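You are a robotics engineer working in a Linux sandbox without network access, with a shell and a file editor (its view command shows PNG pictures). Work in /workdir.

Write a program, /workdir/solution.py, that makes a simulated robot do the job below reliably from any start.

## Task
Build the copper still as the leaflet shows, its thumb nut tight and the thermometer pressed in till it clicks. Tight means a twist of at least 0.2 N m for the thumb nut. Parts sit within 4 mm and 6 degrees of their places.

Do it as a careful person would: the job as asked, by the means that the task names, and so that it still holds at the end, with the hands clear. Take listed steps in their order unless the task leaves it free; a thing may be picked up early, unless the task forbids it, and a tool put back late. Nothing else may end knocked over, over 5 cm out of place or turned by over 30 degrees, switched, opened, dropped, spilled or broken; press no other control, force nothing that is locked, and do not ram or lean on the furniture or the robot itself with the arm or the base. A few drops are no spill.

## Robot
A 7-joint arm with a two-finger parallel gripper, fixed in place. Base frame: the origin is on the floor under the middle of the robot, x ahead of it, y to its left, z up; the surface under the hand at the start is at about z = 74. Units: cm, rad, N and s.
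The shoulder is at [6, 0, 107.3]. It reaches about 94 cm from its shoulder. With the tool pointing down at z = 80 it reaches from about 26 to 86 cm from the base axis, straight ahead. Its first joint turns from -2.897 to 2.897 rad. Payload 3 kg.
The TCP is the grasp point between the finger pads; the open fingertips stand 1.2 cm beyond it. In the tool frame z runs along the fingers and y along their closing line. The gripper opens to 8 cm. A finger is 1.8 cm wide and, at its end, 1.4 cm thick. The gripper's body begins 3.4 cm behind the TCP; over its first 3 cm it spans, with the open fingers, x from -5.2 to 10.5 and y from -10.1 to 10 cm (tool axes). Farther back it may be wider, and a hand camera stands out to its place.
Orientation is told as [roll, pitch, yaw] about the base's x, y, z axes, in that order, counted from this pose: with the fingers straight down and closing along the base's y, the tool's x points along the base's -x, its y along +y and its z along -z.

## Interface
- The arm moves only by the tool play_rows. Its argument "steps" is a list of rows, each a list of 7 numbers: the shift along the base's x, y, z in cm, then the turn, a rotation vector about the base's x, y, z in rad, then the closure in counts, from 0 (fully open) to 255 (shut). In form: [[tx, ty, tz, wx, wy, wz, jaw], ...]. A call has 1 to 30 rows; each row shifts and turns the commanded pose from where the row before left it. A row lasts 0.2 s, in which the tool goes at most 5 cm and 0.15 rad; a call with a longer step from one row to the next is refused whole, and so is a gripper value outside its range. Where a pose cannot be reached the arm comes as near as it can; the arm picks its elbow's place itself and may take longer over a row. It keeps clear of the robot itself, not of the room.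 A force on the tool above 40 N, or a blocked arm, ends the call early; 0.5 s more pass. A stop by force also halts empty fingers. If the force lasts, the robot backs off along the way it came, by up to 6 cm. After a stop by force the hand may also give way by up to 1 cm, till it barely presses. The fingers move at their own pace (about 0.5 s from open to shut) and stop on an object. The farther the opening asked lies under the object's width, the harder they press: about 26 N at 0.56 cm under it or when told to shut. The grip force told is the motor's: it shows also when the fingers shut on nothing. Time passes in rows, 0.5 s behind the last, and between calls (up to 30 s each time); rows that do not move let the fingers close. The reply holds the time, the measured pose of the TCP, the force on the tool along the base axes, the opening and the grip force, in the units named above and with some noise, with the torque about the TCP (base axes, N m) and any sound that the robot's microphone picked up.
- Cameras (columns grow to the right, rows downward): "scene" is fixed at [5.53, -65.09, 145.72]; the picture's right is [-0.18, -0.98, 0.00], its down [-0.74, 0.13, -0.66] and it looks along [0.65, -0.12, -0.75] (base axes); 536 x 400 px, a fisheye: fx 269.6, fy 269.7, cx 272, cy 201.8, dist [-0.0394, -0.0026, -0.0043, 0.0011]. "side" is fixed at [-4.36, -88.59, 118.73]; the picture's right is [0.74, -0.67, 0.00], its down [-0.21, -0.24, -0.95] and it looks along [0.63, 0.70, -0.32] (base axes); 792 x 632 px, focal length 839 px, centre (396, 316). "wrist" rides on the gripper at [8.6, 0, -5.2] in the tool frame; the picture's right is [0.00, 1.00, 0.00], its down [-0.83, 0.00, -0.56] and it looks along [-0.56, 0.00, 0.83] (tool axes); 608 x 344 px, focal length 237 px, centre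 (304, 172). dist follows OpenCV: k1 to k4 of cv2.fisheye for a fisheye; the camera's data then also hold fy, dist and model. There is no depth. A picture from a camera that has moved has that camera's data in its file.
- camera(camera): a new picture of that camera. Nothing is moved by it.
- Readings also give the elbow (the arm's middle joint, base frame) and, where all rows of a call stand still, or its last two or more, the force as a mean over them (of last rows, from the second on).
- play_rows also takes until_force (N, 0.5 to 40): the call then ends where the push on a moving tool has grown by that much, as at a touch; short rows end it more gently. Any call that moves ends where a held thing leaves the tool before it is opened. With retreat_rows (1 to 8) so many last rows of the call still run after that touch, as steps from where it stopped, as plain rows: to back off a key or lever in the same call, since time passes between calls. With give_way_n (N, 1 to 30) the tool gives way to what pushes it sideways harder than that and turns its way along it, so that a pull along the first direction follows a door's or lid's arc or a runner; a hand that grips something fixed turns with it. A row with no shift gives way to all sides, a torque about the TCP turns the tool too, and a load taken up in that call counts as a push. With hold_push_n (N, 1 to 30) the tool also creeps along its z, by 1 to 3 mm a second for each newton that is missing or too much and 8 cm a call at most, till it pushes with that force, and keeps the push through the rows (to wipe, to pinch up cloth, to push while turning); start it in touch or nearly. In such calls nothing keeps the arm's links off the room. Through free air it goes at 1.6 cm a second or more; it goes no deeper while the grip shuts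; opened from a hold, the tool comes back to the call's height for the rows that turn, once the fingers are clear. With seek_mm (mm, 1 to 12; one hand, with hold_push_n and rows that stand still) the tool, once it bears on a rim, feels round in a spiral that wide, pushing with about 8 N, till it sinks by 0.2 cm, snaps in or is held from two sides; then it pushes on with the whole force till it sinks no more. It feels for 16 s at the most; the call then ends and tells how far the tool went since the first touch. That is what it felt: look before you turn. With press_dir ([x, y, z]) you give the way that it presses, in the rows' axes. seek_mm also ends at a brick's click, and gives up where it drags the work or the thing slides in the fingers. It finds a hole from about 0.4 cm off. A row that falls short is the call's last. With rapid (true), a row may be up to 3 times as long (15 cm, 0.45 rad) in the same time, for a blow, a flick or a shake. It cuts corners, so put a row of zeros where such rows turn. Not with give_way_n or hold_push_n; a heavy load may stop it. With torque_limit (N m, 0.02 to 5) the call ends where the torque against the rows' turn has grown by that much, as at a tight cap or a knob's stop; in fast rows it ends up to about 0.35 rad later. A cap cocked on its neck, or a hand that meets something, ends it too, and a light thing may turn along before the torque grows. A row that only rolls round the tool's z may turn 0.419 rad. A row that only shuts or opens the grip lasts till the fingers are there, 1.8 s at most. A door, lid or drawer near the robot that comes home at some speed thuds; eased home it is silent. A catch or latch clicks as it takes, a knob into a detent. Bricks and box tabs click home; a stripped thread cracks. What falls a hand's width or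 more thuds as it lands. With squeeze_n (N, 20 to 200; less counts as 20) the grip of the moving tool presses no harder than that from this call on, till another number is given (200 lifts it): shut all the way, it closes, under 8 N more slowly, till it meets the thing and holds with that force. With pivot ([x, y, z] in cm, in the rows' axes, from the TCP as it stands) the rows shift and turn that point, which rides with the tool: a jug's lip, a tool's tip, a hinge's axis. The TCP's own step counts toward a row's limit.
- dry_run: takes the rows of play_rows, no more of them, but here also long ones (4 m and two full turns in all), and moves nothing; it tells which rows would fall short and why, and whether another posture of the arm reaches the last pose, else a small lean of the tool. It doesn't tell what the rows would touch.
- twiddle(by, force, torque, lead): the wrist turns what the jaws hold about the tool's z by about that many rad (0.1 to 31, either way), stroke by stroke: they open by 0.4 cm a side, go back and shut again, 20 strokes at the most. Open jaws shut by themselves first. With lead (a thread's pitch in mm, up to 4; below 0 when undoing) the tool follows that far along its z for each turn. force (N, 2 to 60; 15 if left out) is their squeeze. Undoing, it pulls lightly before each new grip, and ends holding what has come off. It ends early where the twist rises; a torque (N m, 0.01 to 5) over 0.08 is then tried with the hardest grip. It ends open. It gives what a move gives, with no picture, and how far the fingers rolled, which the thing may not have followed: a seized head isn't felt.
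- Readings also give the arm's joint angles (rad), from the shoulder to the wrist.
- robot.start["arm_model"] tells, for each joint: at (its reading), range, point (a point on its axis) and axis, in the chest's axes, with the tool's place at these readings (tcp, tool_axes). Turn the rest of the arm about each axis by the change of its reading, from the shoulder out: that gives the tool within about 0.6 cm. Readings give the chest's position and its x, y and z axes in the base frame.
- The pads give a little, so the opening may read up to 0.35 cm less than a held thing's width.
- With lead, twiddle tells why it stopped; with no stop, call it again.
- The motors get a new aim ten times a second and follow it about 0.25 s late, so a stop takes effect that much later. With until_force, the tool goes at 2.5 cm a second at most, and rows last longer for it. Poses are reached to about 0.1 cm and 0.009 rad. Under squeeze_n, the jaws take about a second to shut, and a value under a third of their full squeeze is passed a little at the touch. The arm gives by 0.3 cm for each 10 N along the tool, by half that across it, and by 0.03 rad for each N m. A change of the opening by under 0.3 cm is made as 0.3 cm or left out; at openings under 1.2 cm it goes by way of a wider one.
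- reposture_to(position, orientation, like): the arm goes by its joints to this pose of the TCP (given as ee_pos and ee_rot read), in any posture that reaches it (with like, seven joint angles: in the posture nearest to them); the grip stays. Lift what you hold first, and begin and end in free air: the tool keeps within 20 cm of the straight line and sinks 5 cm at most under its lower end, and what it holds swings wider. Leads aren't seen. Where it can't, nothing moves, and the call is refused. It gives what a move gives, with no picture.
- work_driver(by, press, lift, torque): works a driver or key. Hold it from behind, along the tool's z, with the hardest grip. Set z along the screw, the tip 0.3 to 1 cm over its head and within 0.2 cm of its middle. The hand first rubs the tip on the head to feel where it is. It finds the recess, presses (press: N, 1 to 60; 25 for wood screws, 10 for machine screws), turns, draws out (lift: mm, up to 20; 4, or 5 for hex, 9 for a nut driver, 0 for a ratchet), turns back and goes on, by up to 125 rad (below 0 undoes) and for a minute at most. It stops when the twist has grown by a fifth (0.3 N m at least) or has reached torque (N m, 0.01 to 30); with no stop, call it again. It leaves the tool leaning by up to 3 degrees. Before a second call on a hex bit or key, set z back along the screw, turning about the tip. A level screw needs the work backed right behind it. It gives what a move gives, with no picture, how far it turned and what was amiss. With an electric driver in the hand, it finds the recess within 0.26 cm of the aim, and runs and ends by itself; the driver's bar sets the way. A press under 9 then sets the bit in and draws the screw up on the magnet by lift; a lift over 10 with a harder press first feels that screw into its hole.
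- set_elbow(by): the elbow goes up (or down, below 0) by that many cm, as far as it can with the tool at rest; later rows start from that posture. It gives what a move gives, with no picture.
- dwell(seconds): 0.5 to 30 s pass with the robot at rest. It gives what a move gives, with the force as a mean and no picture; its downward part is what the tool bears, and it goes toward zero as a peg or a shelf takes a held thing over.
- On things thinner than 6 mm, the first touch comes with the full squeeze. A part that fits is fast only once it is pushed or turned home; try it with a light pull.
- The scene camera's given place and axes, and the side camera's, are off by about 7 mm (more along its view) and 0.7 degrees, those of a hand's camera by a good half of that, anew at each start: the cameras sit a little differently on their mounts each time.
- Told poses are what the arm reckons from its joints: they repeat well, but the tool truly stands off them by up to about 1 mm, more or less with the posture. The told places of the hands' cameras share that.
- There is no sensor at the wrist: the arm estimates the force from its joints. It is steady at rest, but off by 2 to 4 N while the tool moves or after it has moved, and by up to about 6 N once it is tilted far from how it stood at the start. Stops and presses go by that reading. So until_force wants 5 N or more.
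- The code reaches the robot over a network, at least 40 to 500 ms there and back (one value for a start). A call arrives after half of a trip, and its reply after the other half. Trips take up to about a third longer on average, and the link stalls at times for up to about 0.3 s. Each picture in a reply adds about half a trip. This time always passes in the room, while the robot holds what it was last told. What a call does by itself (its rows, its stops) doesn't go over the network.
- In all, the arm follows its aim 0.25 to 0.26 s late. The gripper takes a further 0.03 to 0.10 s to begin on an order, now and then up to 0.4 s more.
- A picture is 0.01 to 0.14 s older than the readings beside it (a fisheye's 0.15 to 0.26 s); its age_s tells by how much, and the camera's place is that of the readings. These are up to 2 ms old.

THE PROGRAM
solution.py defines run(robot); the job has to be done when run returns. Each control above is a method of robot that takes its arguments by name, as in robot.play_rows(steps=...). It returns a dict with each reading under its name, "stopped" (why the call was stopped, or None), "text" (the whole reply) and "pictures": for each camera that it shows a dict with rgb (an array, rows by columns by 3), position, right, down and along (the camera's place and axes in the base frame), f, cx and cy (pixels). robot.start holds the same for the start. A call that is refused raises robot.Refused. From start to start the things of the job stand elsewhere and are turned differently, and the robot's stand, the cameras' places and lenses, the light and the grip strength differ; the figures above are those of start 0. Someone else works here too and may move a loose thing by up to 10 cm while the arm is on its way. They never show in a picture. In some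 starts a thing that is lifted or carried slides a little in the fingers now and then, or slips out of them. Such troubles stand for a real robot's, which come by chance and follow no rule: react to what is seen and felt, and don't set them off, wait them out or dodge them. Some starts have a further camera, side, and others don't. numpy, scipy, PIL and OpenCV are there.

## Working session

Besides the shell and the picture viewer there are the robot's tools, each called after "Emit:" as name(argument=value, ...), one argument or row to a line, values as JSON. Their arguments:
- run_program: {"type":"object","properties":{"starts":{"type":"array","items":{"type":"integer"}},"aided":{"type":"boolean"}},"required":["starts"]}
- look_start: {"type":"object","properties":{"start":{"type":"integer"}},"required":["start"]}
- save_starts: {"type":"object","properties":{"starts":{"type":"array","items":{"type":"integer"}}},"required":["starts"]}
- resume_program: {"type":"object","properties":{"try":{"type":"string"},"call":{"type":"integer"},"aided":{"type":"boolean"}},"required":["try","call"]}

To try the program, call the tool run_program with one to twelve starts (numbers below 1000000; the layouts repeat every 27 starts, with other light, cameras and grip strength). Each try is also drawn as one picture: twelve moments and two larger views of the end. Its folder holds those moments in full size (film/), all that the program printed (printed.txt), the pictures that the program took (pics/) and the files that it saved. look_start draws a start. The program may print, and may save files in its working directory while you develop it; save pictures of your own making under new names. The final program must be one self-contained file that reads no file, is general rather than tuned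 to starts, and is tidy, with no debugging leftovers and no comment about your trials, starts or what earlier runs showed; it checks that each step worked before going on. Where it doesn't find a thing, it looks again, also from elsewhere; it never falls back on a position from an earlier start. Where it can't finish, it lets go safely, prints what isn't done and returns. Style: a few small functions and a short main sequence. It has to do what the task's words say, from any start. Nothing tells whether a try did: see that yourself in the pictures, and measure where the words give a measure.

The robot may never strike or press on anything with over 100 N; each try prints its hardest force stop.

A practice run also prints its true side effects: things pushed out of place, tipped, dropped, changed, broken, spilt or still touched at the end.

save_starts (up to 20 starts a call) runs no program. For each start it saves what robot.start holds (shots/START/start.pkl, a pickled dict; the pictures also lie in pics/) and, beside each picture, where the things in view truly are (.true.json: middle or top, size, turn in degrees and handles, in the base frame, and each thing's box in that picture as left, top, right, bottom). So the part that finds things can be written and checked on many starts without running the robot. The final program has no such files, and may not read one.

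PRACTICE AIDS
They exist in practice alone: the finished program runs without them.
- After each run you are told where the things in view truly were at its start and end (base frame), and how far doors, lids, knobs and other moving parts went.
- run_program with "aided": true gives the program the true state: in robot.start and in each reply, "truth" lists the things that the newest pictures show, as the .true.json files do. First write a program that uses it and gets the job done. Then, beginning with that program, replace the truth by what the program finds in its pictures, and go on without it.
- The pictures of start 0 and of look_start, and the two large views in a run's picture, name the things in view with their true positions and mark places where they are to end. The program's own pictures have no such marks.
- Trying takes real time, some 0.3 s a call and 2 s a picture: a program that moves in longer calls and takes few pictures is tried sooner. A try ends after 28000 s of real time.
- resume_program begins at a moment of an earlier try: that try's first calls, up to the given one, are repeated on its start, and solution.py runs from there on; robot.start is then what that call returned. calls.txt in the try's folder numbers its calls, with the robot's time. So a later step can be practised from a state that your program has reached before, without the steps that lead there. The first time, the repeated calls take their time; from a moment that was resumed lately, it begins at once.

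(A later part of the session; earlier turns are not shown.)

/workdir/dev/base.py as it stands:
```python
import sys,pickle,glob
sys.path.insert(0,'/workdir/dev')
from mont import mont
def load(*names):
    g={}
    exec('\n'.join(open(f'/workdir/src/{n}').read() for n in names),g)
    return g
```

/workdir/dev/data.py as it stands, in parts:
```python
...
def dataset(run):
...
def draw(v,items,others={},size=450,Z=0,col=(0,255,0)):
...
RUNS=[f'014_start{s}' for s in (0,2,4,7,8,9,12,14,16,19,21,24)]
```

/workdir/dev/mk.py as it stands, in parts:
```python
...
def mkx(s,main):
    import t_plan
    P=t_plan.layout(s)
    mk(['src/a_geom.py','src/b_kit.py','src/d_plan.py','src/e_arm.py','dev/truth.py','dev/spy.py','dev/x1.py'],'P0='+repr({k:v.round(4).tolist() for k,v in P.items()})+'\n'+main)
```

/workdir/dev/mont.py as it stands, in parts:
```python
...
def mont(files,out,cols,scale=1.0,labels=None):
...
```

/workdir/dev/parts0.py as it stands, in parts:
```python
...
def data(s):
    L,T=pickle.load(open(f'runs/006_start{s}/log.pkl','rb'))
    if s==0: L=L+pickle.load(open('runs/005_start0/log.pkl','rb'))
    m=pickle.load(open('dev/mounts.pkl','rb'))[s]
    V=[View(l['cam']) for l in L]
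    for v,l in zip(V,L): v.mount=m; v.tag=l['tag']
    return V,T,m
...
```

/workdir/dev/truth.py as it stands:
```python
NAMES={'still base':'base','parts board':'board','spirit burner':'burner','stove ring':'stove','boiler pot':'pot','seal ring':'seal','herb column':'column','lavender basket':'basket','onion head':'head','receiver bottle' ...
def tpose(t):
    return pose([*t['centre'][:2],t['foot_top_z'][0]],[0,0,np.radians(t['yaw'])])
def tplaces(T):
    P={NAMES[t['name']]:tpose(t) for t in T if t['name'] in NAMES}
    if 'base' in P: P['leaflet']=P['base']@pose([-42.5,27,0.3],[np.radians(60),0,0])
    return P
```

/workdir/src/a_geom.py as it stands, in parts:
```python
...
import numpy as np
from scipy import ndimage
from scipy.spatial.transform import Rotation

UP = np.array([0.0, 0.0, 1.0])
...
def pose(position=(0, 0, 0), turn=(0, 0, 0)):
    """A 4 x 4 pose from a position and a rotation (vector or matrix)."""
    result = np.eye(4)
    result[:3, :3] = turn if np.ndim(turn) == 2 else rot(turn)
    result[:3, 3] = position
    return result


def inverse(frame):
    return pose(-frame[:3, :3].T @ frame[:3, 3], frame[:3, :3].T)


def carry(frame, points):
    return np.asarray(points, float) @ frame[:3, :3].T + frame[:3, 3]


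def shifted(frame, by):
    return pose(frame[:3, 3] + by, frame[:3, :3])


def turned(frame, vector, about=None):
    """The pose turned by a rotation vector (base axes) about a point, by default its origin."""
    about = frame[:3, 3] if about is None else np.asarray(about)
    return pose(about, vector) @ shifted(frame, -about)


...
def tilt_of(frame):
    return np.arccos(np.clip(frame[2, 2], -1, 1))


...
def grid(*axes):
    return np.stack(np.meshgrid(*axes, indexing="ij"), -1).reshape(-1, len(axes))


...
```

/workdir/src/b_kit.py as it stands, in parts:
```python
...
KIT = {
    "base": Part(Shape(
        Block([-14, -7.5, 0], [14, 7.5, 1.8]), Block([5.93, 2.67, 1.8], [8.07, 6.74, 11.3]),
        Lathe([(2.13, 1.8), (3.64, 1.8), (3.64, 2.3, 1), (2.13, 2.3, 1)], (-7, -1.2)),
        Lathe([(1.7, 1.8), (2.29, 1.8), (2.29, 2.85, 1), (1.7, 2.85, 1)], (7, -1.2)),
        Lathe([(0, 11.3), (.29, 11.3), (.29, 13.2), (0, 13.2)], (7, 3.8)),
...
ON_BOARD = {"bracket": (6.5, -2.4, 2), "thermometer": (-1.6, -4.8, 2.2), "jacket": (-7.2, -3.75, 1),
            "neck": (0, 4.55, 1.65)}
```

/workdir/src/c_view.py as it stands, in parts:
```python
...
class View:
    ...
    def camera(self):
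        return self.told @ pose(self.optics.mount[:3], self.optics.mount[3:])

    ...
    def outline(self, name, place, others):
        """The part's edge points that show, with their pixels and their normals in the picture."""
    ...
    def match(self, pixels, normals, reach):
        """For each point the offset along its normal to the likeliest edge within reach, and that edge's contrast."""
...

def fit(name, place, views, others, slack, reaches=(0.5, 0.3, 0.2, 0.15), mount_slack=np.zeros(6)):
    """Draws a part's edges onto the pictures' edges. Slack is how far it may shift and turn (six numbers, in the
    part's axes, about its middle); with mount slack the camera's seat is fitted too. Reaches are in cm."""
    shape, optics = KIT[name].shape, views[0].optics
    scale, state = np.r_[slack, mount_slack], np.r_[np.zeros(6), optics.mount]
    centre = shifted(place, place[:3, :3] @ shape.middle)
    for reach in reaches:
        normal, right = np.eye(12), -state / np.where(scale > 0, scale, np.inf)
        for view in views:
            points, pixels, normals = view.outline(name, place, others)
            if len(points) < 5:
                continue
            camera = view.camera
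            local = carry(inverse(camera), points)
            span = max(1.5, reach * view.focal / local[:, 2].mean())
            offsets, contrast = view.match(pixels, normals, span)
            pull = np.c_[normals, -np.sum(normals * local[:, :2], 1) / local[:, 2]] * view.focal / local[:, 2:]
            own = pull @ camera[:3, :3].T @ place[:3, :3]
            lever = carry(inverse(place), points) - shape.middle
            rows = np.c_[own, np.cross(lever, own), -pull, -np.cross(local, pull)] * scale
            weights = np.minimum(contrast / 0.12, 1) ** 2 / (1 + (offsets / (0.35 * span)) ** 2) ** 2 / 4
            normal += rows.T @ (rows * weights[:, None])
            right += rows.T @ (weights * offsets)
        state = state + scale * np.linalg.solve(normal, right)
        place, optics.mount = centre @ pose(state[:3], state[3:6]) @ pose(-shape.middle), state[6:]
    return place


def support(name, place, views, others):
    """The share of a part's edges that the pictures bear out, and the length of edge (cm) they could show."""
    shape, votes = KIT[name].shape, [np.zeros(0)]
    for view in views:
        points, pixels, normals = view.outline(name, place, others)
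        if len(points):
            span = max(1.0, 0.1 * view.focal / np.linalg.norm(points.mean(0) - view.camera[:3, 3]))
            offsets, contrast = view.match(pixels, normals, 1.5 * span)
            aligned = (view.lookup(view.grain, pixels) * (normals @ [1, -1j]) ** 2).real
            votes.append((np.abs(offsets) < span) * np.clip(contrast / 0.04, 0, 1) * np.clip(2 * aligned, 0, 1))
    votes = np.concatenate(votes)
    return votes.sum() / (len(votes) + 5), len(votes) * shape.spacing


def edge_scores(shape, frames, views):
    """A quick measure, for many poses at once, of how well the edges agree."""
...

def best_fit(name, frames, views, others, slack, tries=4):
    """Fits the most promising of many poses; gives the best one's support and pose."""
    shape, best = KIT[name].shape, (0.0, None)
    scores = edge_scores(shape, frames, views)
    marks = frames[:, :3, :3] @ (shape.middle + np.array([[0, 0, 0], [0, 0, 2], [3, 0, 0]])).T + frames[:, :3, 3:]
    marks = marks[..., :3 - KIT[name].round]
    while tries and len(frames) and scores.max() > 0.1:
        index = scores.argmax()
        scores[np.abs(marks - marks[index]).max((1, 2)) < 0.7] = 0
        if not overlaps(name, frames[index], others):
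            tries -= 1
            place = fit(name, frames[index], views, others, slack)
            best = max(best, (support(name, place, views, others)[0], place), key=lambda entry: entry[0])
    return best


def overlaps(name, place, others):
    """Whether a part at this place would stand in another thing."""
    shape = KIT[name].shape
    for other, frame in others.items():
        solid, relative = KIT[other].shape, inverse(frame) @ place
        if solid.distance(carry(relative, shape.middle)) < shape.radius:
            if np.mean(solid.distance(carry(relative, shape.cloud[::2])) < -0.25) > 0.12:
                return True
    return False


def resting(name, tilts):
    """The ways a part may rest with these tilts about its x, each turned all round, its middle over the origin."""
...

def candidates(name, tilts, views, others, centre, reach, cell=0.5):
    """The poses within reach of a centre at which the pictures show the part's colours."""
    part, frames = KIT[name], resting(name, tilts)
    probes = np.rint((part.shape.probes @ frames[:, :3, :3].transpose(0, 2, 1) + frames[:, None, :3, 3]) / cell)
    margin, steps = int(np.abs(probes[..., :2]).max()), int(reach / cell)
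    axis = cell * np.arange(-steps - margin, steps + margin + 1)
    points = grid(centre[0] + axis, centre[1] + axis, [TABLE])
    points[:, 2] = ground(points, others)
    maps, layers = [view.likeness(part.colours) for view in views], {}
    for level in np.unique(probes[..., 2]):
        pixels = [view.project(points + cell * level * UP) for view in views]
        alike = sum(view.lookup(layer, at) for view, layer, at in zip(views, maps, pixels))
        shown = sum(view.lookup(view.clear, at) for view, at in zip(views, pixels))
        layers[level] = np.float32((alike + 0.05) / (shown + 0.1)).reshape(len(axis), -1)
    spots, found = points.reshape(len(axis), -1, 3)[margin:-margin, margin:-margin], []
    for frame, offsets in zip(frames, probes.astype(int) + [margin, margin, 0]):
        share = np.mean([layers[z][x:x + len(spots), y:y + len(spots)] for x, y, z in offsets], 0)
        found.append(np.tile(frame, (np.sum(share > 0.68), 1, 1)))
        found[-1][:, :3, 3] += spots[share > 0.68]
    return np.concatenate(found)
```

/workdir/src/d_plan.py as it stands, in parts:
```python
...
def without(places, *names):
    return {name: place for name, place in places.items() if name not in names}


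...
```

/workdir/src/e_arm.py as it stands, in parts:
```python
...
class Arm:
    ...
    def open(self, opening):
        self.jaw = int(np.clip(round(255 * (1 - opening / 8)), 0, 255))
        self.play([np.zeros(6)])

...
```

```bash
cd /workdir && cat >> dev/data.py <<'E'
MS=np.array([.5,.5,.7,.01,.01,.01])
def calibrated(run):
    import os
    V,P,O=dataset(run);fn=f'/tmp/cal_{run}.pkl'
    if os.path.exists(fn): O.mount,F=pickle.load(open(fn,'rb')); return V,P,O,F
    cal=[v for v in V if v.tag[0] in('cal','survey')]
    F=shifted(P['base'],[.4,-.5,0])
    F=fit('base',F,cal,{},[1,1,.03,0,0,.05],(1.5,1.2,.8,.6,.4,.3,.2,.15,.15),MS)
    pickle.dump((O.mount,F),open(fn,'wb'))
    return V,P,O,F
E
cat > dev/t_parts.py <<'E'
from data import *
ORDER=['board','leaflet','pot','jacket','head','column','stove','coil','neck','burner','bottle','basket','bracket','thermometer','seal','nut']
for run in RUNS[int(sys.argv[1])::2]:
    t=time.time();V,P,O,B=calibrated(run)
    S=[v for v in V if v.tag[0]=='survey']
    print(run,O.mount*[1,1,1,100,100,100],B[:3,3]-P['base'][:3,3],'%.2f'%support('base',B,[v for v in V if v.tag[0]=='cal'],{})[0],'%.1fs'%(time.time()-t))
    K={'base':B};out=[];T={};[T.update(v.l['truth']) for v in S];PT={**P,**tplaces(T.values()),'leaflet':P.get('leaflet')}
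    for n in ORDER:
        t=time.time()
        C=candidates(n,[np.radians(60) if n=='leaflet' else 0],S,K,carry(B,[0,5,0]),62)
        if n in ON_BOARD: C=np.concatenate([C,[K['board']@pose(ON_BOARD[n])]])
        s,F=best_fit(n,C,S,K,[1,1,.03,0,0,0 if KIT[n].round else .1])
        if F is None: out.append(f'{n} NONE');continue
        K[n]=F;e=np.linalg.norm(F[:3,3]-PT[n][:3,3]) if PT.get(n) is not None else -1
        out.append(f'{n[:4]} {s:.2f}'+(f' E{e:.1f}' if e>0.2 else '')+(f' [{len(C)//1000}k {time.time()-t:.0f}s]' if time.time()-t>3 else ''))
    print('   ',', '.join(out),flush=True)
E
export OMP_NUM_THREADS=1 OPENBLAS_NUM_THREADS=1; (python dev/t_parts.py 0 > /tmp/o0 2>&1 & python dev/t_parts.py 1 > /tmp/o1 2>&1; wait; cat /tmp/o0 /tmp/o1)
```

```text
014_start0 [0.09 0.45 0.94 0.48 0.76 0.14] [ 0.02 -0.08  0.02] 0.88 1.8s
    boar 0.70, leaf 0.83 [953k 31s], pot 0.87, jack 0.71 E0.4, head 0.80, colu 0.78 E0.2, stov 0.85, coil 0.78, neck 0.84, burn 0.73, bott 0.90, bask 0.83, brac 0.78 [587k 9s], ther 0.90, seal 0.92, nut 0.85
014_start4 [ 0.21  0.34  0.14  0.04 -0.56 -0.1 ] [0.08 0.01 0.01] 0.86 2.1s
    boar 0.70, leaf 0.74 [388k 19s], pot 0.95, jack 0.92, head 0.86 E0.2, colu 0.85, stov 0.63 E0.3, coil 0.77 E0.2, neck 0.85, burn 0.76, bott 0.94, bask 0.86 E0.3, brac 0.90 [604k 10s], ther 0.90, seal 0.95, nut 0.90
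014_start8 [ 0.08 -0.15 -0.37 -0.23 -0.55  0.77] [ 0.14 -0.03  0.  ] 0.63 2.2s
    boar 0.62 E0.2, leaf 0.85 E0.7 [735k 29s], pot 0.76, jack 0.72 E0.3, head 0.83, colu 0.83 E0.2, stov 0.76, coil 0.67 E0.2, neck 0.66 E0.2, burn 0.50 E0.4, bott 0.67 E0.2, bask 0.70, brac 0.85 [579k 10s], ther 0.76 E0.3, seal 0.86, nut 0.77
014_start12 [ 0.18  0.08  0.2  -0.43  0.11  0.04] [-0.06 -0.12  0.  ] 0.87 2.1s
    boar 0.69, leaf 0.79 [765k 33s], pot 0.86, jack 0.89 E0.3, head 0.81, colu 0.76, stov 0.82, coil 0.86, neck 0.84 E0.2, burn 0.78, bott 0.96, bask 0.82, brac 0.81 [694k 11s], ther 0.93, seal 0.87, nut 0.92 E0.2
014_start16 [-0.15  0.11  0.83  0.04 -0.64 -0.36] [ 0.07 -0.02  0.02] 0.87 2.0s
    boar 0.69, leaf 0.83 [424k 20s], pot 0.95, jack 0.81, head 0.68 E0.3, colu 0.68 E0.3, stov 0.85, coil 0.62, neck 0.85, burn 0.79, bott 0.97, bask 0.86, brac 0.88 [602k 8s], ther 0.90, seal 0.93, nut 0.91
014_start21 [-0.46 -0.1  -0.33  0.55 -0.36 -0.13] [ 0.08  0.01 -0.  ] 0.72 1.7s
    boar 0.58 E0.5, leaf 0.84 [1088k 48s], pot 0.88, jack 0.82, head 0.89, colu 0.80 E0.3, stov 0.78 E0.3, coil 0.83, neck 0.92, burn 0.82, bott 0.96, bask 0.86 E0.2, brac 0.63 E2.4 [364k 7s], ther 0.90 E0.2, seal 0.93, nut 0.85
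014_start2 [ 0.03  0.01  0.15 -0.14 -1.1  -0.77] [-0.01 -0.05 -0.01] 0.89 1.9s
    boar 0.73, leaf 0.85 [394k 17s], pot 0.96, jack 0.86, head 0.87, colu 0.87, stov 0.85, coil 0.82, neck 0.86, burn 0.77, bott 0.96, bask 0.89, brac 0.92 [689k 10s], ther 0.93, seal 0.88, nut 0.90
014_start7 [-0.42  0.   -0.31  0.21 -0.04  0.06] [ 0.04 -0.08 -0.01] 0.82 2.1s
    boar 0.70, leaf 0.83 [876k 37s], pot 0.95, jack 0.84 E0.2, head 0.86, colu 0.84, stov 0.81, coil 0.79, neck 0.82, burn 0.79, bott 0.95, bask 0.85, brac 0.84 [659k 11s], ther 0.92, seal 0.91, nut 0.81
014_start9 [-0.02  0.2  -0.56  0.34  0.75  0.21] [-0.01  0.03 -0.  ] 0.91 2.1s
    boar 0.75, leaf 0.89 [713k 28s], pot 0.96, jack 0.89, head 0.86, colu 0.84, stov 0.61 E0.5, coil 0.83, neck 0.92, burn 0.56 E0.3, bott 0.89, bask 0.88, brac 0.92 [561k 10s], ther 0.91, seal 0.88, nut 0.85
014_start14 [-0.12  0.29 -0.44  0.5  -0.16  0.32] [ 0.01 -0.01 -0.  ] 0.86 2.2s
    boar 0.66, leaf 0.75 E0.7 [538k 26s], pot 0.96, jack 0.92, head 0.85, colu 0.87 E0.3, stov 0.84, coil 0.83, neck 0.76, burn 0.82, bott 0.95, bask 0.86, brac 0.87 [685k 11s], ther 0.92, seal 0.90, nut 0.82
014_start19 [ 0.03 -0.11 -0.22  0.81 -0.13  0.02] [ 0.06  0.02 -0.01] 0.87 2.0s
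    boar 0.68 E0.2, leaf 0.79 E0.6 [431k 19s], pot 0.92, jack 0.87 E0.3, head 0.85, colu 0.62 E0.4, stov 0.56 E0.6, coil 0.90, neck 0.83, burn 0.77, bott 0.98, bask 0.77, brac 0.84 [649k 9s], ther 0.92, seal 0.97, nut 0.84 E0.2
014_start24 [ 0.44 -0.02 -0.28 -0.21 -0.04  0.46] [ 0.05 -0.2   0.01] 0.69 1.7s
    boar 0.74 E0.2, leaf 0.91 [740k 35s], pot 0.93 E0.3, jack 0.86 E0.3, head 0.86 E0.3, colu 0.91, stov 0.82 E0.3, coil 0.83 E0.3, neck 0.89 E0.2, burn 0.79 E0.4, bott 0.93, bask 0.87 E0.3, brac 0.87 E0.3 [612k 11s], ther 0.90 E0.3, seal 0.94, nut 0.94 E0.2
```

```bash
cd /workdir && cat > dev/t_cal.py <<'E'
from data import *
ims=[]
for run in ['014_start8','014_start21','014_start24']:
    V,P,O,B=calibrated(run)
    C=[v for v in V if v.tag[0] in('cal','survey')]
    print(run,[round(float(support('base',B,[v],{})[0]),2) for v in C])
    ims+=[draw(v,{'base':B}) for v in C[-6:] if len(v.outline('base',B,{})[0])][::2][:3]+[draw(C[1],{'base':B})]
mont(ims,'dev/v/m.png',4)
E
export OMP_NUM_THREADS=1 OPENBLAS_NUM_THREADS=1; python dev/t_cal.py
```

```text
014_start8 [0.59, 0.61, 0.7, 0.8, 0.7, 0.78, 0.64, 0.74, 0.61, 0.49, 0.62, 0.66]
014_start21 [0.94, 0.9, 0.87, 0.84, 0.86, 0.88, 0.88, 0.7, 0.54, 0.59, 0.78, 0.79]
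014_start24 [0.91, 0.92, 0.9, 0.85, 0.81, 0.88, 0.52, 0.88, 0.39, 0.54, 0.82, 0.89]
```

View /workdir/dev/v/m.png

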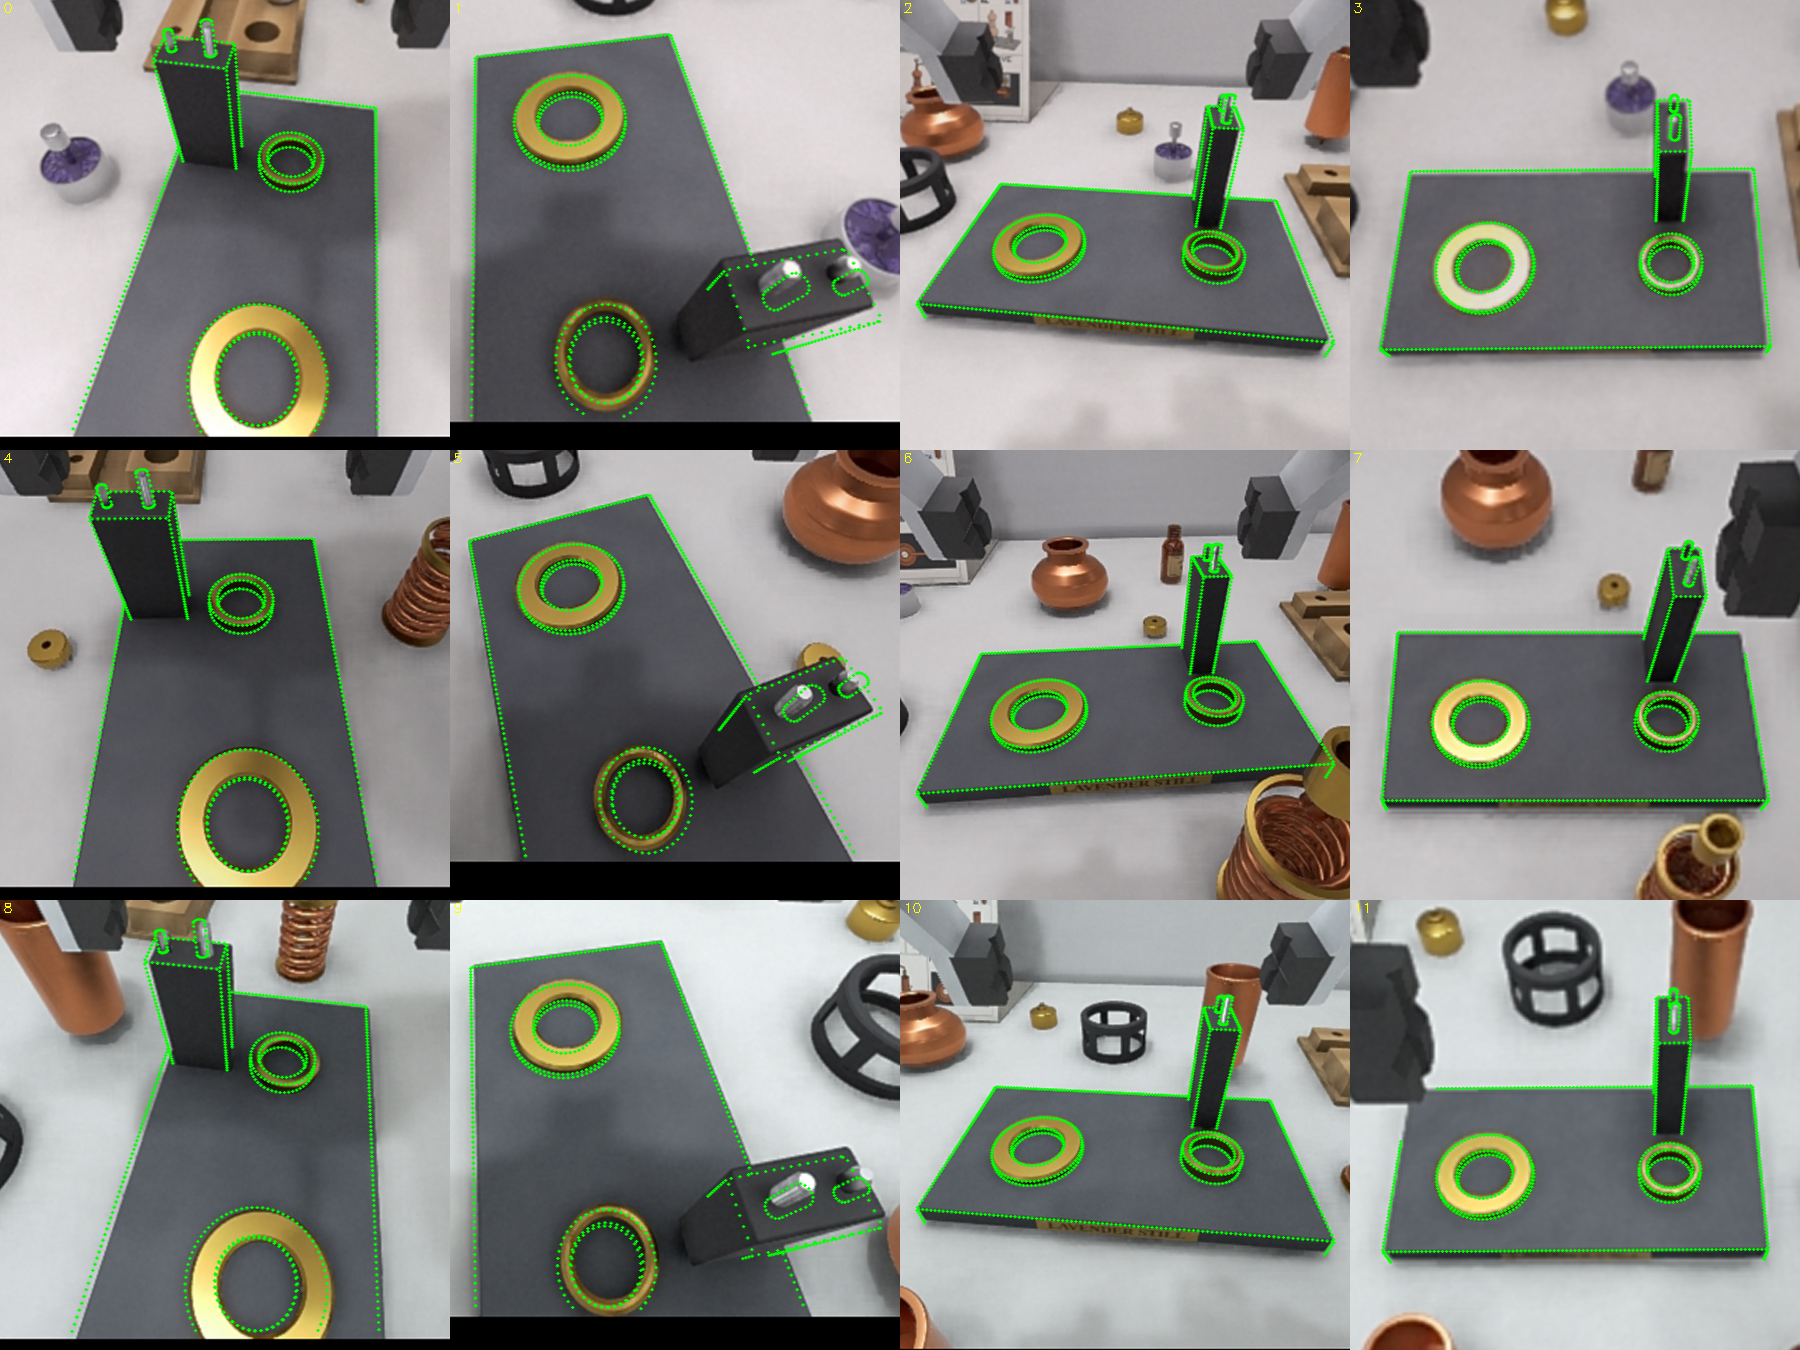

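```bash
cd /workdir && cat > dev/t_cal.py <<'E'
from data import *
for run in RUNS[int(sys.argv[1])::2]:
    V,P,O=dataset(run)
    C=[v for v in V if v.tag[0] in('cal','survey')]
    for sched,views in (((1.5,1.2,.8,.6,.4,.3,.2,.15,.15),C[-6:]),(np.geomspace(2.5,.15,22),C[-6:]),(np.geomspace(2.5,.15,22),C)):
        O.mount=np.zeros(6)
        B=fit('base',shifted(P['base'],[.4,-.5,0]),views,{},[1,1,.03,0,0,.05],sched,MS)
        print(run,O.mount*[1,1,1,100,100,100],B[:3,3]-P['base'][:3,3],np.array([support('base',B,[v],{})[0] for v in C]))
E
export OMP_NUM_THREADS=1 OPENBLAS_NUM_THREADS=1; (python dev/t_cal.py 0 > /tmp/o0 2>&1 & python dev/t_cal.py 1 > /tmp/o1 2>&1; wait; cat /tmp/o0 /tmp/o1 | cut -c10-)
```

```text
0 [ 0.12  0.33  0.92 -0.05  0.63  0.15] [ 0.   -0.07  0.02] [0.6  0.74 0.75 0.79 0.82 0.89 0.87 0.89 0.83 0.88 0.89 0.84]
0 [0.1  0.44 0.99 0.38 0.65 0.3 ] [-0.02 -0.07 -0.01] [0.63 0.78 0.78 0.81 0.83 0.79 0.89 0.91 0.85 0.9  0.83 0.85]
0 [0.04 0.45 1.   0.46 0.97 0.06] [-0.02 -0.06 -0.01] [0.84 0.82 0.87 0.8  0.84 0.91 0.87 0.91 0.86 0.91 0.83 0.85]
4 [ 0.22  0.31  0.14 -0.09 -0.64 -0.03] [0.08 0.   0.02] [0.88 0.9  0.87 0.86 0.82 0.91 0.87 0.89 0.9  0.88 0.8  0.81]
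4 [ 0.23  0.33  0.15 -0.04 -0.66 -0.07] [0.08 0.01 0.01] [0.88 0.91 0.87 0.85 0.83 0.91 0.87 0.88 0.9  0.9  0.77 0.82]
4 [ 0.22  0.35  0.15  0.05 -0.58 -0.1 ] [0.08 0.01 0.01] [0.88 0.92 0.9  0.81 0.84 0.92 0.86 0.88 0.88 0.9  0.76 0.82]
8 [ 0.14  0.13 -0.28  0.91 -0.67  0.19] [ 0.17 -0.07 -0.  ] [0.58 0.49 0.51 0.37 0.62 0.83 0.64 0.67 0.55 0.49 0.59 0.63]
8 [ 0.16 -0.28 -0.68 -0.64 -0.76  1.07] [0.1  0.13 0.02] [0.87 0.92 0.8  0.91 0.85 0.87 0.89 0.89 0.88 0.87 0.85 0.85]
8 [ 0.14 -0.3  -0.68 -0.74 -0.66  0.86] [0.1  0.13 0.02] [0.91 0.91 0.86 0.84 0.79 0.81 0.88 0.88 0.87 0.87 0.85 0.85]
12 [ 0.21  0.06  0.18 -0.51 -0.06  0.16] [-0.06 -0.12  0.  ] [0.86 0.82 0.84 0.8  0.89 0.83 0.86 0.91 0.85 0.92 0.87 0.81]
12 [ 0.22  0.07  0.19 -0.48 -0.06  0.12] [-0.07 -0.12  0.  ] [0.84 0.83 0.85 0.8  0.89 0.77 0.86 0.91 0.84 0.93 0.87 0.83]
12 [ 0.18  0.08  0.2  -0.43  0.11  0.04] [-0.07 -0.12 -0.  ] [0.89 0.85 0.84 0.75 0.88 0.85 0.85 0.91 0.85 0.92 0.87 0.82]
16 [-0.15  0.11  0.87  0.02 -0.76  0.01] [ 0.06 -0.02  0.  ] [0.88 0.9  0.83 0.8  0.77 0.71 0.89 0.9  0.88 0.87 0.84 0.86]
16 [-0.16  0.12  0.88  0.07 -0.71 -0.01] [ 0.05 -0.02 -0.01] [0.9  0.91 0.84 0.79 0.77 0.79 0.88 0.91 0.86 0.88 0.8  0.86]
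16 [-0.15  0.12  0.89  0.06 -0.68 -0.27] [ 0.05 -0.01 -0.01] [0.9  0.91 0.87 0.82 0.81 0.88 0.88 0.91 0.87 0.87 0.78 0.86]
21 [-0.    0.03 -0.33  1.   -2.17  0.19] [0.1  0.01 0.01] [0.42 0.67 0.44 0.69 0.8  0.41 0.91 0.7  0.52 0.58 0.83 0.74]
21 [-0.73 -0.12 -0.45  0.69  0.24 -0.34] [ 0.01  0.11 -0.  ] [0.83 0.87 0.88 0.72 0.9  0.95 0.92 0.94 0.93 0.93 0.89 0.93]
21 [-0.68 -0.14 -0.43  0.66  0.01 -0.08] [ 0.02  0.11 -0.01] [0.93 0.84 0.89 0.85 0.91 0.94 0.91 0.94 0.94 0.93 0.87 0.93]
2 [ 0.02  0.02  0.14 -0.08 -0.99 -0.97] [-0.01 -0.05 -0.  ] [0.8  0.89 0.86 0.8  0.84 0.94 0.9  0.91 0.88 0.89 0.85 0.86]
2 [ 0.02  0.03  0.14 -0.05 -1.   -0.98] [-0.01 -0.05 -0.01] [0.79 0.9  0.87 0.81 0.84 0.94 0.89 0.91 0.88 0.89 0.84 0.85]
2 [ 0.04  0.01  0.15 -0.11 -1.14 -0.78] [-0.01 -0.05 -0.01] [0.91 0.92 0.89 0.8  0.84 0.9  0.9  0.91 0.89 0.89 0.83 0.85]
7 [-0.12  0.19 -0.3   0.83 -1.09 -0.33] [ 0.05 -0.12 -0.01] [0.56 0.82 0.46 0.65 0.6  0.43 0.87 0.74 0.61 0.59 0.68 0.8 ]
7 [-0.43 -0.15 -0.46 -0.31 -0.17  0.25] [ 0.04 -0.07  0.01] [0.65 0.78 0.75 0.82 0.9  0.87 0.85 0.89 0.87 0.92 0.88 0.86]
7 [-0.48 -0.1  -0.41 -0.11  0.09  0.11] [ 0.04 -0.06  0.  ] [0.87 0.87 0.8  0.79 0.9  0.89 0.85 0.88 0.86 0.91 0.88 0.85]
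9 [-0.02  0.22 -0.55  0.42  0.62  0.65] [-0.01  0.03 -0.  ] [0.89 0.88 0.69 0.52 0.84 0.62 0.89 0.9  0.9  0.91 0.9  0.91]
9 [ 0.01  0.17 -0.58  0.23  0.56  0.54] [-0.01  0.03 -0.  ] [0.88 0.86 0.65 0.77 0.82 0.91 0.89 0.9  0.93 0.9  0.91 0.91]
9 [-0.02  0.19 -0.58  0.31  0.76  0.21] [-0.01  0.04 -0.  ] [0.88 0.89 0.85 0.81 0.85 0.88 0.89 0.91 0.93 0.9  0.91 0.91]
14 [-0.05  0.3  -0.45  0.53 -0.51  0.59] [ 0.01 -0.02 -0.  ] [0.79 0.86 0.74 0.71 0.75 0.86 0.86 0.85 0.84 0.86 0.86 0.83]
14 [-0.06  0.27 -0.48  0.4  -0.49  0.51] [ 0.01 -0.01  0.  ] [0.8  0.85 0.77 0.79 0.77 0.82 0.87 0.86 0.87 0.87 0.87 0.83]
14 [-0.11  0.28 -0.46  0.46 -0.21  0.32] [ 0.01 -0.01  0.  ] [0.87 0.88 0.88 0.83 0.78 0.87 0.87 0.85 0.87 0.87 0.88 0.82]
19 [ 0.07 -0.13 -0.22  0.73 -0.3   0.1 ] [ 0.06  0.02 -0.01] [0.89 0.86 0.89 0.8  0.77 0.76 0.84 0.86 0.86 0.89 0.88 0.84]
19 [ 0.08 -0.16 -0.24  0.63 -0.34  0.08] [ 0.06  0.02 -0.  ] [0.88 0.81 0.89 0.81 0.76 0.78 0.84 0.86 0.86 0.9  0.88 0.84]
19 [ 0.03 -0.12 -0.23  0.78 -0.14  0.01] [ 0.06  0.02 -0.  ] [0.91 0.89 0.91 0.82 0.78 0.82 0.83 0.87 0.86 0.88 0.88 0.84]
24 [ 0.35  0.12 -0.22  0.37  0.24  0.6 ] [ 0.05 -0.2   0.01] [0.77 0.85 0.85 0.61 0.83 0.77 0.44 0.89 0.53 0.55 0.81 0.86]
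24 [ 0.72 -0.09 -0.32 -0.34 -0.11  0.27] [0.   0.04 0.01] [0.9  0.88 0.87 0.85 0.8  0.89 0.87 0.87 0.9  0.92 0.85 0.89]
24 [ 0.71 -0.09 -0.31 -0.34 -0.03  0.09] [0.   0.05 0.01] [0.91 0.88 0.89 0.87 0.81 0.87 0.87 0.87 0.91 0.91 0.85 0.89]
```

```bash
cd /workdir && python - <<'E'
s=open('src/c_view.py').read()
a=s.index('def fit(');b=s.index('def support(')
s=s[:a]+'''LEVEL = np.diag([1, 1, 0, 0, 0, .1])
FREE = np.diag([1, 1, .5, .1, .1, .1])


def fit(name, place, views, others, slack, reaches=(.6, .5, .4, .3, .2, .15), mount_slack=np.zeros((6, 6))):
    """Draws a part's edges onto the pictures' edges, looking for them within each reach (cm) in turn. The columns
    of slack are the shifts and turns that it may make. With mount slack the camera's seat is fitted too."""
    start, optics = place, views[0].optics
    middle, spread = carry(place, KIT[name].shape.middle), block_diag(slack, mount_slack)
    state, mount = np.zeros(12), optics.mount
    for reach in reaches:
        normal, right = np.eye(12), -state
        for view in views:
            points, pixels, normals = view.outline(name, place, others)
            if len(points) < 5:
                continue
            local = carry(inverse(view.camera), points)
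            span = max(1.5, reach * view.focal / local[:, 2].mean())
            offsets, contrast = view.match(pixels, normals, span)
            pull = np.c_[normals, -np.sum(normals * local[:, :2], 1) / local[:, 2]] * view.focal / local[:, 2:]
            push = pull @ view.camera[:3, :3].T
            rows = np.c_[push, np.cross(points - middle, push), -pull, -np.cross(local, pull)] @ spread
            weights = np.minimum(contrast / 0.12, 1) ** 2 / (1 + (offsets / (0.35 * span)) ** 2) ** 2 / 4
            normal += rows.T @ (rows * weights[:, None])
            right += rows.T @ (weights * offsets)
        state = state + np.linalg.solve(normal, right)
        change = spread @ state
        place, optics.mount = shifted(turned(start, change[3:6], middle), change[:3]), mount + change[6:]
    return place


'''+s[b:]
a=s.index('def best_fit(');b=s.index('def overlaps(')
s=s[:a]+'''def best_fit(name, frames, views, others, slack=None, tries=4):
    """Fits the most promising of many poses, and gives the best one's support and pose.
    Unless a slack is given, an upright pose stays level where tilting it gains nothing."""
    shape, found = KIT[name].shape, [(0.0, None)]
    scores = edge_scores(shape, frames, views)
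    marks = frames[:, :3, :3] @ (shape.middle + np.array([[0, 0, 0], [0, 0, 2], [3, 0, 0]])).T + frames[:, :3, 3:]
    marks = marks[..., :3 - KIT[name].round]
    while tries and len(frames) and scores.max() > 0.1:
        index = scores.argmax()
        scores[np.abs(marks - marks[index]).max((1, 2)) < 0.45] = 0
        if slack is None and overlaps(name, frames[index], others):
            continue
        tries -= 1
        for freedom in [slack] if slack is not None else [FREE] if tilt_of(frames[index]) > 0.01 else [LEVEL, FREE]:
            place = fit(name, frames[index], views, others, freedom)
            found.append((support(name, place, views, others)[0] - 0.04 * (freedom is FREE), place))
    return max(found, key=lambda entry: entry[0])


def nearby(name, place, slack, *ranges):
    """Poses round a place: a grid over the columns of a slack, with a range of multiples for each."""
    middle = carry(place, KIT[name].shape.middle)
    changes = grid(*ranges) @ slack.T
    frames = np.tile(np.eye(4), (len(changes), 1, 1))
    frames[:, :3, :3], frames[:, :3, 3] = Rotation.from_rotvec(changes[:, 3:]).as_matrix(), middle + changes[:, :3]
    return frames @ shifted(place, -middle)


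def span(extent, step):
    return np.arange(-round(extent / step), round(extent / step) + 1) * step


def refine(name, place, views, others, extent=0.8):
    """Support and pose of a part that still rests as it did, near its known place."""
    turns = [0] if KIT[name].round and tilt_of(place) < 0.2 else span(extent, 0.2)
    frames = nearby(name, place, LEVEL, span(extent, 0.2), span(extent, 0.2), [0], [0], [0], turns)
    return best_fit(name, frames, views, others, LEVEL, 2)


def in_hand(name, load, view):
    """Support and pose, in the tool's axes, of a held part that may have slid or swung between the pads."""
    slack = block_diag(view.tool[:3, :3], view.tool[:3, :3]) @ np.diag([.3, .03, .3, .005, .02, .01])
    frames = nearby(name, view.tool @ load, slack, span(4, 0.5), [0], span(4, 0.5), [0], span(10, 2), [0])
    strength, place = best_fit(name, frames, [view], {}, slack, 3)
    return strength, load if place is None else inverse(view.tool) @ place


'''+s[b:]
s=s.replace('''def candidates(name, tilts, views, others, centre, reach, cell=0.5):
    """The poses within reach of a centre at which the pictures show the part's colours."""
    part, frames = KIT[name], resting(name, tilts)
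''','''def candidates(name, frames, views, others, centre, reach, cell=0.5):
    """Those of the resting poses, moved to any spot within reach of a centre, that have the part's colours."""
    part = KIT[name]
''')
s=s.replace("            span = max(1.5, reach","            width = max(1.5, reach").replace("view.match(pixels, normals, span)","view.match(pixels, normals, width)").replace("(0.35 * span)","(0.35 * width)")
s=s.replace("            span = max(1.0, 0.1","            width = max(1.0, 0.1").replace("normals, 1.5 * span)","normals, 1.5 * width)").replace("(np.abs(offsets) < span)","(np.abs(offsets) < width)")
open('src/c_view.py','w').write(s)
s=open('src/a_geom.py').read()
s=s.replace("from scipy import ndimage\n","from scipy import ndimage\nfrom scipy.linalg import block_diag\n")
open('src/a_geom.py','w').write(s)
s=open('dev/data.py').read()
s=s.replace("MS=np.array([.5,.5,.7,.01,.01,.01])","MS=np.diag([.7,.7,.7,.01,.01,.01])").replace("[1,1,.03,0,0,.05],(1.5,1.2,.8,.6,.4,.3,.2,.15,.15),MS)","LEVEL,np.geomspace(2.5,.15,24),MS)")
open('dev/data.py','w').write(s)
E
rm /tmp/cal_*; cat > dev/t_close.py <<'E'
from data import *
import collections
R=[]
for run in RUNS[int(sys.argv[1])::2]:
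    V,P,O,B=calibrated(run)
    P['base']=B
    for v in V:
        kind,n=v.tag
        T=v.l['truth'];Pn=tplaces(T.values());Pn.pop('leaflet',0);Pn.pop('base',0);P.update(Pn)
        if kind=='above' and n in T:
            F=tpose(T[n]);s,G=refine(n,shifted(F,[.33,-.25,0]),[v],without(P,n))
            R.append((kind,n,run,s,(G[:3,3]-F[:3,3])@v.tool[:3,:3],0))
        if kind in('grasp','hover') and n in T:
            F=tpose(T[n]);s,L=in_hand(n,v.l['load'],v);G=v.tool@L;m=KIT[n].shape.middle
            R.append((kind,n,run,s,(carry(G,m)-T[n]['centre'])@v.tool[:3,:3],np.degrees(tilt_of(G))-T[n]['tilt']))
            on=KIT[n].on
            if kind=='hover' and on in P:
                s2,H=refine(on,P[on],[v],{**without(P,on),n:G},0.4)
                if H is None: print('none',run,n);continue
                tb=tpose(T[on]) if on in T else P[on] if on!='base' else dataset(run)[1]['base']
                R.append(('parent',n,run,s2,(carry(H,KIT[n].seat)-carry(tb,KIT[n].seat))@v.tool[:3,:3],0))
                R.append(('diff',n,run,s2,R[-1][4]-R[-2][4],0))
        if kind=='after' and n in T:
            F=tpose(T[n]);s,G=refine(n,shifted(F,[.2,-.15,0]),[v],without(P,n))
            if G is not None: R.append((kind,n,run,s,(G[:3,3]-F[:3,3])@v.tool[:3,:3],0))
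pickle.dump(R,open(f'/tmp/R{sys.argv[1]}.pkl','wb'))
E
cat > dev/rep.py <<'E'
import pickle,numpy as np
np.set_printoptions(precision=2,suppress=True,linewidth=200)
R=sum([pickle.load(open(f'/tmp/R{i}.pkl','rb')) for i in (0,1)],[])
for k in dict.fromkeys(r[0] for r in R):
    for n in dict.fromkeys(r[1] for r in R):
        X=[r for r in R if r[:2]==(k,n)]
        if not X: continue
        e=np.array([r[4] for r in X]);s=np.array([r[3] for r in X]);t=np.array([r[5] for r in X])
        print(f'{k:7}{n:8}{len(X):3} s {s.min():.2f} {np.median(s):.2f} med',np.median(e,0),'sd',e.std(0),'max',np.abs(e).max(0),X[np.abs(e).max(1).argmax()][2][9:],'tilt %.1f'%np.abs(t).max() if t.any() else '')
E
export OMP_NUM_THREADS=1 OPENBLAS_NUM_THREADS=1; time (python dev/t_close.py 0 > /tmp/o0 2>&1 & python dev/t_close.py 1 > /tmp/o1 2>&1; wait; cat /tmp/o0 /tmp/o1); python dev/rep.py
```

```text
above  burner   12 s 0.77 0.81 med [-0.08  0.04  0.  ] sd [0.07 0.08 0.02] max [0.23 0.2  0.06] 4 
above  stove     8 s 0.79 0.84 med [-0.06 -0.01 -0.  ] sd [0.07 0.11 0.  ] max [0.11 0.18 0.  ] 8 
above  pot       8 s 0.90 0.92 med [-0.04 -0.02  0.  ] sd [0.06 0.08 0.01] max [0.1  0.12 0.02] 21 
above  seal      9 s 0.85 0.91 med [-0.05  0.03 -0.  ] sd [0.09 0.06 0.  ] max [0.19 0.12 0.  ] 8 
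above  column    8 s 0.92 0.94 med [-0.12  0.02 -0.  ] sd [0.08 0.06 0.  ] max [0.25 0.11 0.  ] 8 
above  basket    9 s 0.83 0.88 med [-0.09 -0.03  0.  ] sd [0.08 0.08 0.01] max [0.13 0.11 0.02] 8 
above  head      8 s 0.84 0.88 med [-0.09 -0.01 -0.  ] sd [0.09 0.08 0.  ] max [0.22 0.13 0.01] 4 
above  bottle    8 s 0.71 0.89 med [-0.09 -0.03 -0.  ] sd [0.03 0.08 0.03] max [0.15 0.14 0.04] 8 
above  bracket   8 s 0.90 0.95 med [-0.04 -0.   -0.  ] sd [0.07 0.07 0.01] max [0.21 0.13 0.03] 8 
grasp  burner   12 s 0.69 0.78 med [ 0.08  0.01 -0.18] sd [0.08 0.07 0.05] max [0.17 0.14 0.22] 9 tilt 5.5
grasp  stove     8 s 0.61 0.82 med [ 0.02  0.02 -0.08] sd [0.13 0.06 0.03] max [0.35 0.11 0.12] 12 tilt 3.1
grasp  pot       8 s 0.83 0.91 med [-0.   -0.   -0.07] sd [0.06 0.06 0.03] max [0.12 0.1  0.11] 12 tilt 0.7
grasp  seal      8 s 0.64 0.85 med [-0.16 -0.14  0.08] sd [0.2  0.07 0.25] max [0.49 0.21 0.62] 8 tilt 7.9
grasp  column    8 s 0.88 0.95 med [-0.02  0.01 -0.14] sd [0.06 0.05 0.02] max [0.14 0.08 0.17] 7 tilt 0.7
grasp  basket    8 s 0.83 0.88 med [-0.07 -0.02 -0.  ] sd [0.13 0.05 0.1 ] max [0.29 0.1  0.19] 8 tilt 5.7
grasp  head      8 s 0.84 0.86 med [-0.03 -0.02 -0.15] sd [0.08 0.04 0.05] max [0.15 0.12 0.2 ] 12 tilt 5.5
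grasp  bottle    8 s 0.59 0.86 med [-0.06  0.   -0.06] sd [0.44 0.05 0.34] max [1.14 0.13 0.71] 8 tilt 6.8
grasp  bracket   8 s 0.55 0.92 med [-0.03  0.05 -0.1 ] sd [0.32 0.1  0.26] max [0.93 0.28 0.82] 16 tilt 4.6
hover  burner    8 s 0.69 0.76 med [ 0.01 -0.03 -0.2 ] sd [0.09 0.06 0.09] max [0.18 0.09 0.24] 7 tilt 5.3
hover  stove     8 s 0.68 0.81 med [-0.01  0.01 -0.09] sd [0.11 0.05 0.05] max [0.27 0.08 0.16] 12 tilt 2.3
hover  pot       8 s 0.86 0.91 med [-0.02  0.02 -0.08] sd [0.06 0.08 0.04] max [0.1  0.12 0.13] 7 tilt 0.7
hover  seal      8 s 0.72 0.80 med [-0.14 -0.14  0.08] sd [0.22 0.07 0.1 ] max [0.57 0.21 0.25] 8 tilt 1.7
hover  column    8 s 0.71 0.90 med [-0.01  0.04 -0.13] sd [0.06 0.07 0.06] max [0.13 0.13 0.28] 16 tilt 5.1
hover  basket    8 s 0.77 0.88 med [-0.06  0.02 -0.01] sd [0.15 0.05 0.14] max [0.42 0.11 0.22] 8 tilt 5.2
hover  head      8 s 0.75 0.81 med [ 0.01 -0.04 -0.14] sd [0.05 0.07 0.05] max [0.09 0.12 0.19] 2 tilt 7.2
hover  bottle    8 s 0.82 0.86 med [0.09 0.01 0.03] sd [0.29 0.07 0.32] max [0.65 0.16 0.73] 2 tilt 11.7
hover  bracket   8 s 0.55 0.88 med [-0.02  0.02 -0.08] sd [0.06 0.11 0.27] max [0.16 0.27 0.89] 16 tilt 10.2
parent burner    8 s 0.74 0.86 med [-0.06 -0.03  0.  ] sd [0.07 0.08 0.01] max [0.17 0.18 0.03] 12 
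parent stove     8 s 0.80 0.82 med [ 0.02 -0.06  0.  ] sd [0.09 0.07 0.  ] max [0.19 0.12 0.  ] 8 
parent pot       8 s 0.68 0.76 med [-0.   -0.01 -0.  ] sd [0.14 0.08 0.  ] max [0.37 0.13 0.01] 16 
parent seal      8 s 0.86 0.89 med [-0.04  0.01 -0.  ] sd [0.06 0.08 0.  ] max [0.15 0.13 0.  ] 8 
parent column    8 s 0.80 0.84 med [-0.02 -0.01 -0.  ] sd [0.03 0.08 0.  ] max [0.05 0.15 0.  ] 8 
parent basket    8 s 0.84 0.87 med [-0.07  0.01  0.  ] sd [0.07 0.08 0.02] max [0.17 0.17 0.04] 8 
parent head      8 s 0.79 0.85 med [-0.08 -0.01  0.  ] sd [0.06 0.08 0.  ] max [0.17 0.15 0.01] 8 
parent bottle    8 s 0.76 0.83 med [-0.01  0.03  0.  ] sd [0.06 0.05 0.02] max [0.12 0.11 0.03] 12 
parent bracket   8 s 0.71 0.78 med [0.01 0.03 0.  ] sd [0.09 0.25 0.02] max [0.19 0.59 0.03] 7 
diff   burner    8 s 0.74 0.86 med [-0.08 -0.    0.2 ] sd [0.1  0.08 0.08] max [0.18 0.15 0.24] 7 
diff   stove     8 s 0.80 0.82 med [ 0.   -0.06  0.1 ] sd [0.09 0.05 0.05] max [0.17 0.12 0.16] 21 
diff   pot       8 s 0.68 0.76 med [-0.02  0.    0.08] sd [0.16 0.05 0.04] max [0.45 0.08 0.13] 16 
diff   seal      8 s 0.86 0.89 med [ 0.1   0.13 -0.08] sd [0.17 0.1  0.1 ] max [0.42 0.28 0.25] 8 
diff   column    8 s 0.80 0.84 med [-0.03 -0.01  0.13] sd [0.05 0.03 0.06] max [0.09 0.07 0.28] 16 
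diff   basket    8 s 0.84 0.87 med [-0.01 -0.03  0.02] sd [0.1  0.07 0.14] max [0.25 0.15 0.22] 8 
diff   head      8 s 0.79 0.85 med [-0.09  0.04  0.14] sd [0.06 0.04 0.05] max [0.22 0.09 0.2 ] 16 
diff   bottle    8 s 0.76 0.83 med [-0.12  0.02 -0.04] sd [0.3  0.08 0.34] max [0.73 0.16 0.75] 2 
diff   bracket   8 s 0.71 0.78 med [ 0.06 -0.    0.07] sd [0.09 0.26 0.27] max [0.19 0.61 0.89] 16 
after  burner    8 s 0.63 0.78 med [-0.08 -0.    0.  ] sd [0.16 0.08 0.05] max [0.4  0.1  0.14] 8 
after  stove     8 s 0.74 0.76 med [-0.08 -0.04 -0.  ] sd [0.06 0.06 0.  ] max [0.16 0.1  0.  ] 4 
after  pot       8 s 0.86 0.91 med [-0.07  0.01  0.  ] sd [0.07 0.08 0.01] max [0.18 0.18 0.02] 8 
after  seal      8 s 0.86 0.90 med [-0.06 -0.03 -0.  ] sd [0.05 0.08 0.  ] max [0.15 0.14 0.  ] 8 
after  column    8 s 0.92 0.93 med [-0.1   0.01 -0.  ] sd [0.06 0.08 0.  ] max [0.18 0.16 0.  ] 8 
after  basket    8 s 0.75 0.80 med [-0.06  0.01 -0.  ] sd [0.08 0.08 0.02] max [0.19 0.14 0.04] 4 
after  head      8 s 0.83 0.86 med [-0.08  0.01 -0.  ] sd [0.04 0.09 0.  ] max [0.11 0.2  0.  ] 8 
after  bottle    8 s 0.73 0.81 med [-0.06 -0.01  0.02] sd [0.13 0.05 0.04] max [0.23 0.11 0.07] 8 
after  bracket   7 s 0.53 0.62 med [-0.07 -0.11 -0.01] sd [0.08 0.15 0.01] max [0.14 0.26 0.03] 21 
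real	0m55.303s
user	1m39.795s
sys	0m1.114s
```

```bash
cd /workdir && export OMP_NUM_THREADS=1 OPENBLAS_NUM_THREADS=1; cat > dev/t_bias.py <<'E'
from data import *
import collections
M=pickle.load(open('dev/mounts.pkl','rb'))
D=collections.defaultdict(list)
for run in RUNS[int(sys.argv[1])::2]:
    V,P,O,B=calibrated(run);s=int(run[9:])
    if s in M: print(run,M[s]*[1,1,1,100,100,100],O.mount*[1,1,1,100,100,100])
    S=[v for v in V if v.tag[0] in('survey','cal')];T={};[T.update(v.l['truth']) for v in S];P.update(tplaces(T.values()));P.pop('leaflet')
    for n in P:
        if n=='leaflet': continue
        o=without(P,n);F=fit(n,P[n],S,o,np.diag([1,1,1,0,0,.1]),(.3,.3,.2,.2,.15))
        if support(n,F,S,o)[0]>.65: D[n].append(F[:3,3]-P[n][:3,3])
pickle.dump(dict(D),open(f'/tmp/D{sys.argv[1]}.pkl','wb'))
E
(python dev/t_bias.py 0 > /tmp/o0 2>&1 & python dev/t_bias.py 1 > /tmp/o1 2>&1; wait; cat /tmp/o0 /tmp/o1); python - <<'E'
import pickle,numpy as np
np.set_printoptions(precision=2,suppress=True)
A,B=[pickle.load(open(f'/tmp/D{i}.pkl','rb')) for i in (0,1)]
for n in A:
    e=np.array(A[n]+B.get(n,[]));print(n,len(e),np.median(e,0),e.std(0))
E
```

```text
014_start0 [0.11 0.45 1.08 0.57 0.72 0.03] [0.04 0.46 0.99 0.46 0.97 0.06]
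014_start2 [ 0.01  0.03  0.23  0.06 -0.94 -0.84] [ 0.04  0.02  0.14 -0.11 -1.14 -0.78]
burner 12 [0.04 0.04 0.08] [0.05 0.07 0.04]
stove 12 [0.02 0.03 0.07] [0.04 0.08 0.03]
pot 12 [ 0.04 -0.01  0.03] [0.05 0.07 0.01]
seal 12 [0.03 0.03 0.05] [0.06 0.08 0.04]
column 12 [0.02 0.01 0.1 ] [0.05 0.08 0.04]
basket 12 [0.04 0.04 0.05] [0.05 0.07 0.03]
head 12 [0.03 0.01 0.1 ] [0.06 0.1  0.03]
bottle 12 [-0.    0.01  0.05] [0.05 0.07 0.04]
bracket 12 [0.02 0.   0.11] [0.06 0.06 0.04]
jacket 12 [ 0.04 -0.02  0.1 ] [0.06 0.07 0.03]
coil 12 [ 0.   -0.01  0.04] [0.05 0.07 0.04]
neck 12 [ 0.02 -0.    0.13] [0.05 0.05 0.03]
nut 12 [ 0.05 -0.02  0.02] [0.04 0.05 0.02]
thermometer 12 [0.02 0.03 0.11] [0.06 0.05 0.03]
base 12 [0.01 0.   0.  ] [0.04 0.06 0.01]
board 12 [0.04 0.02 0.09] [0.04 0.08 0.03]
```

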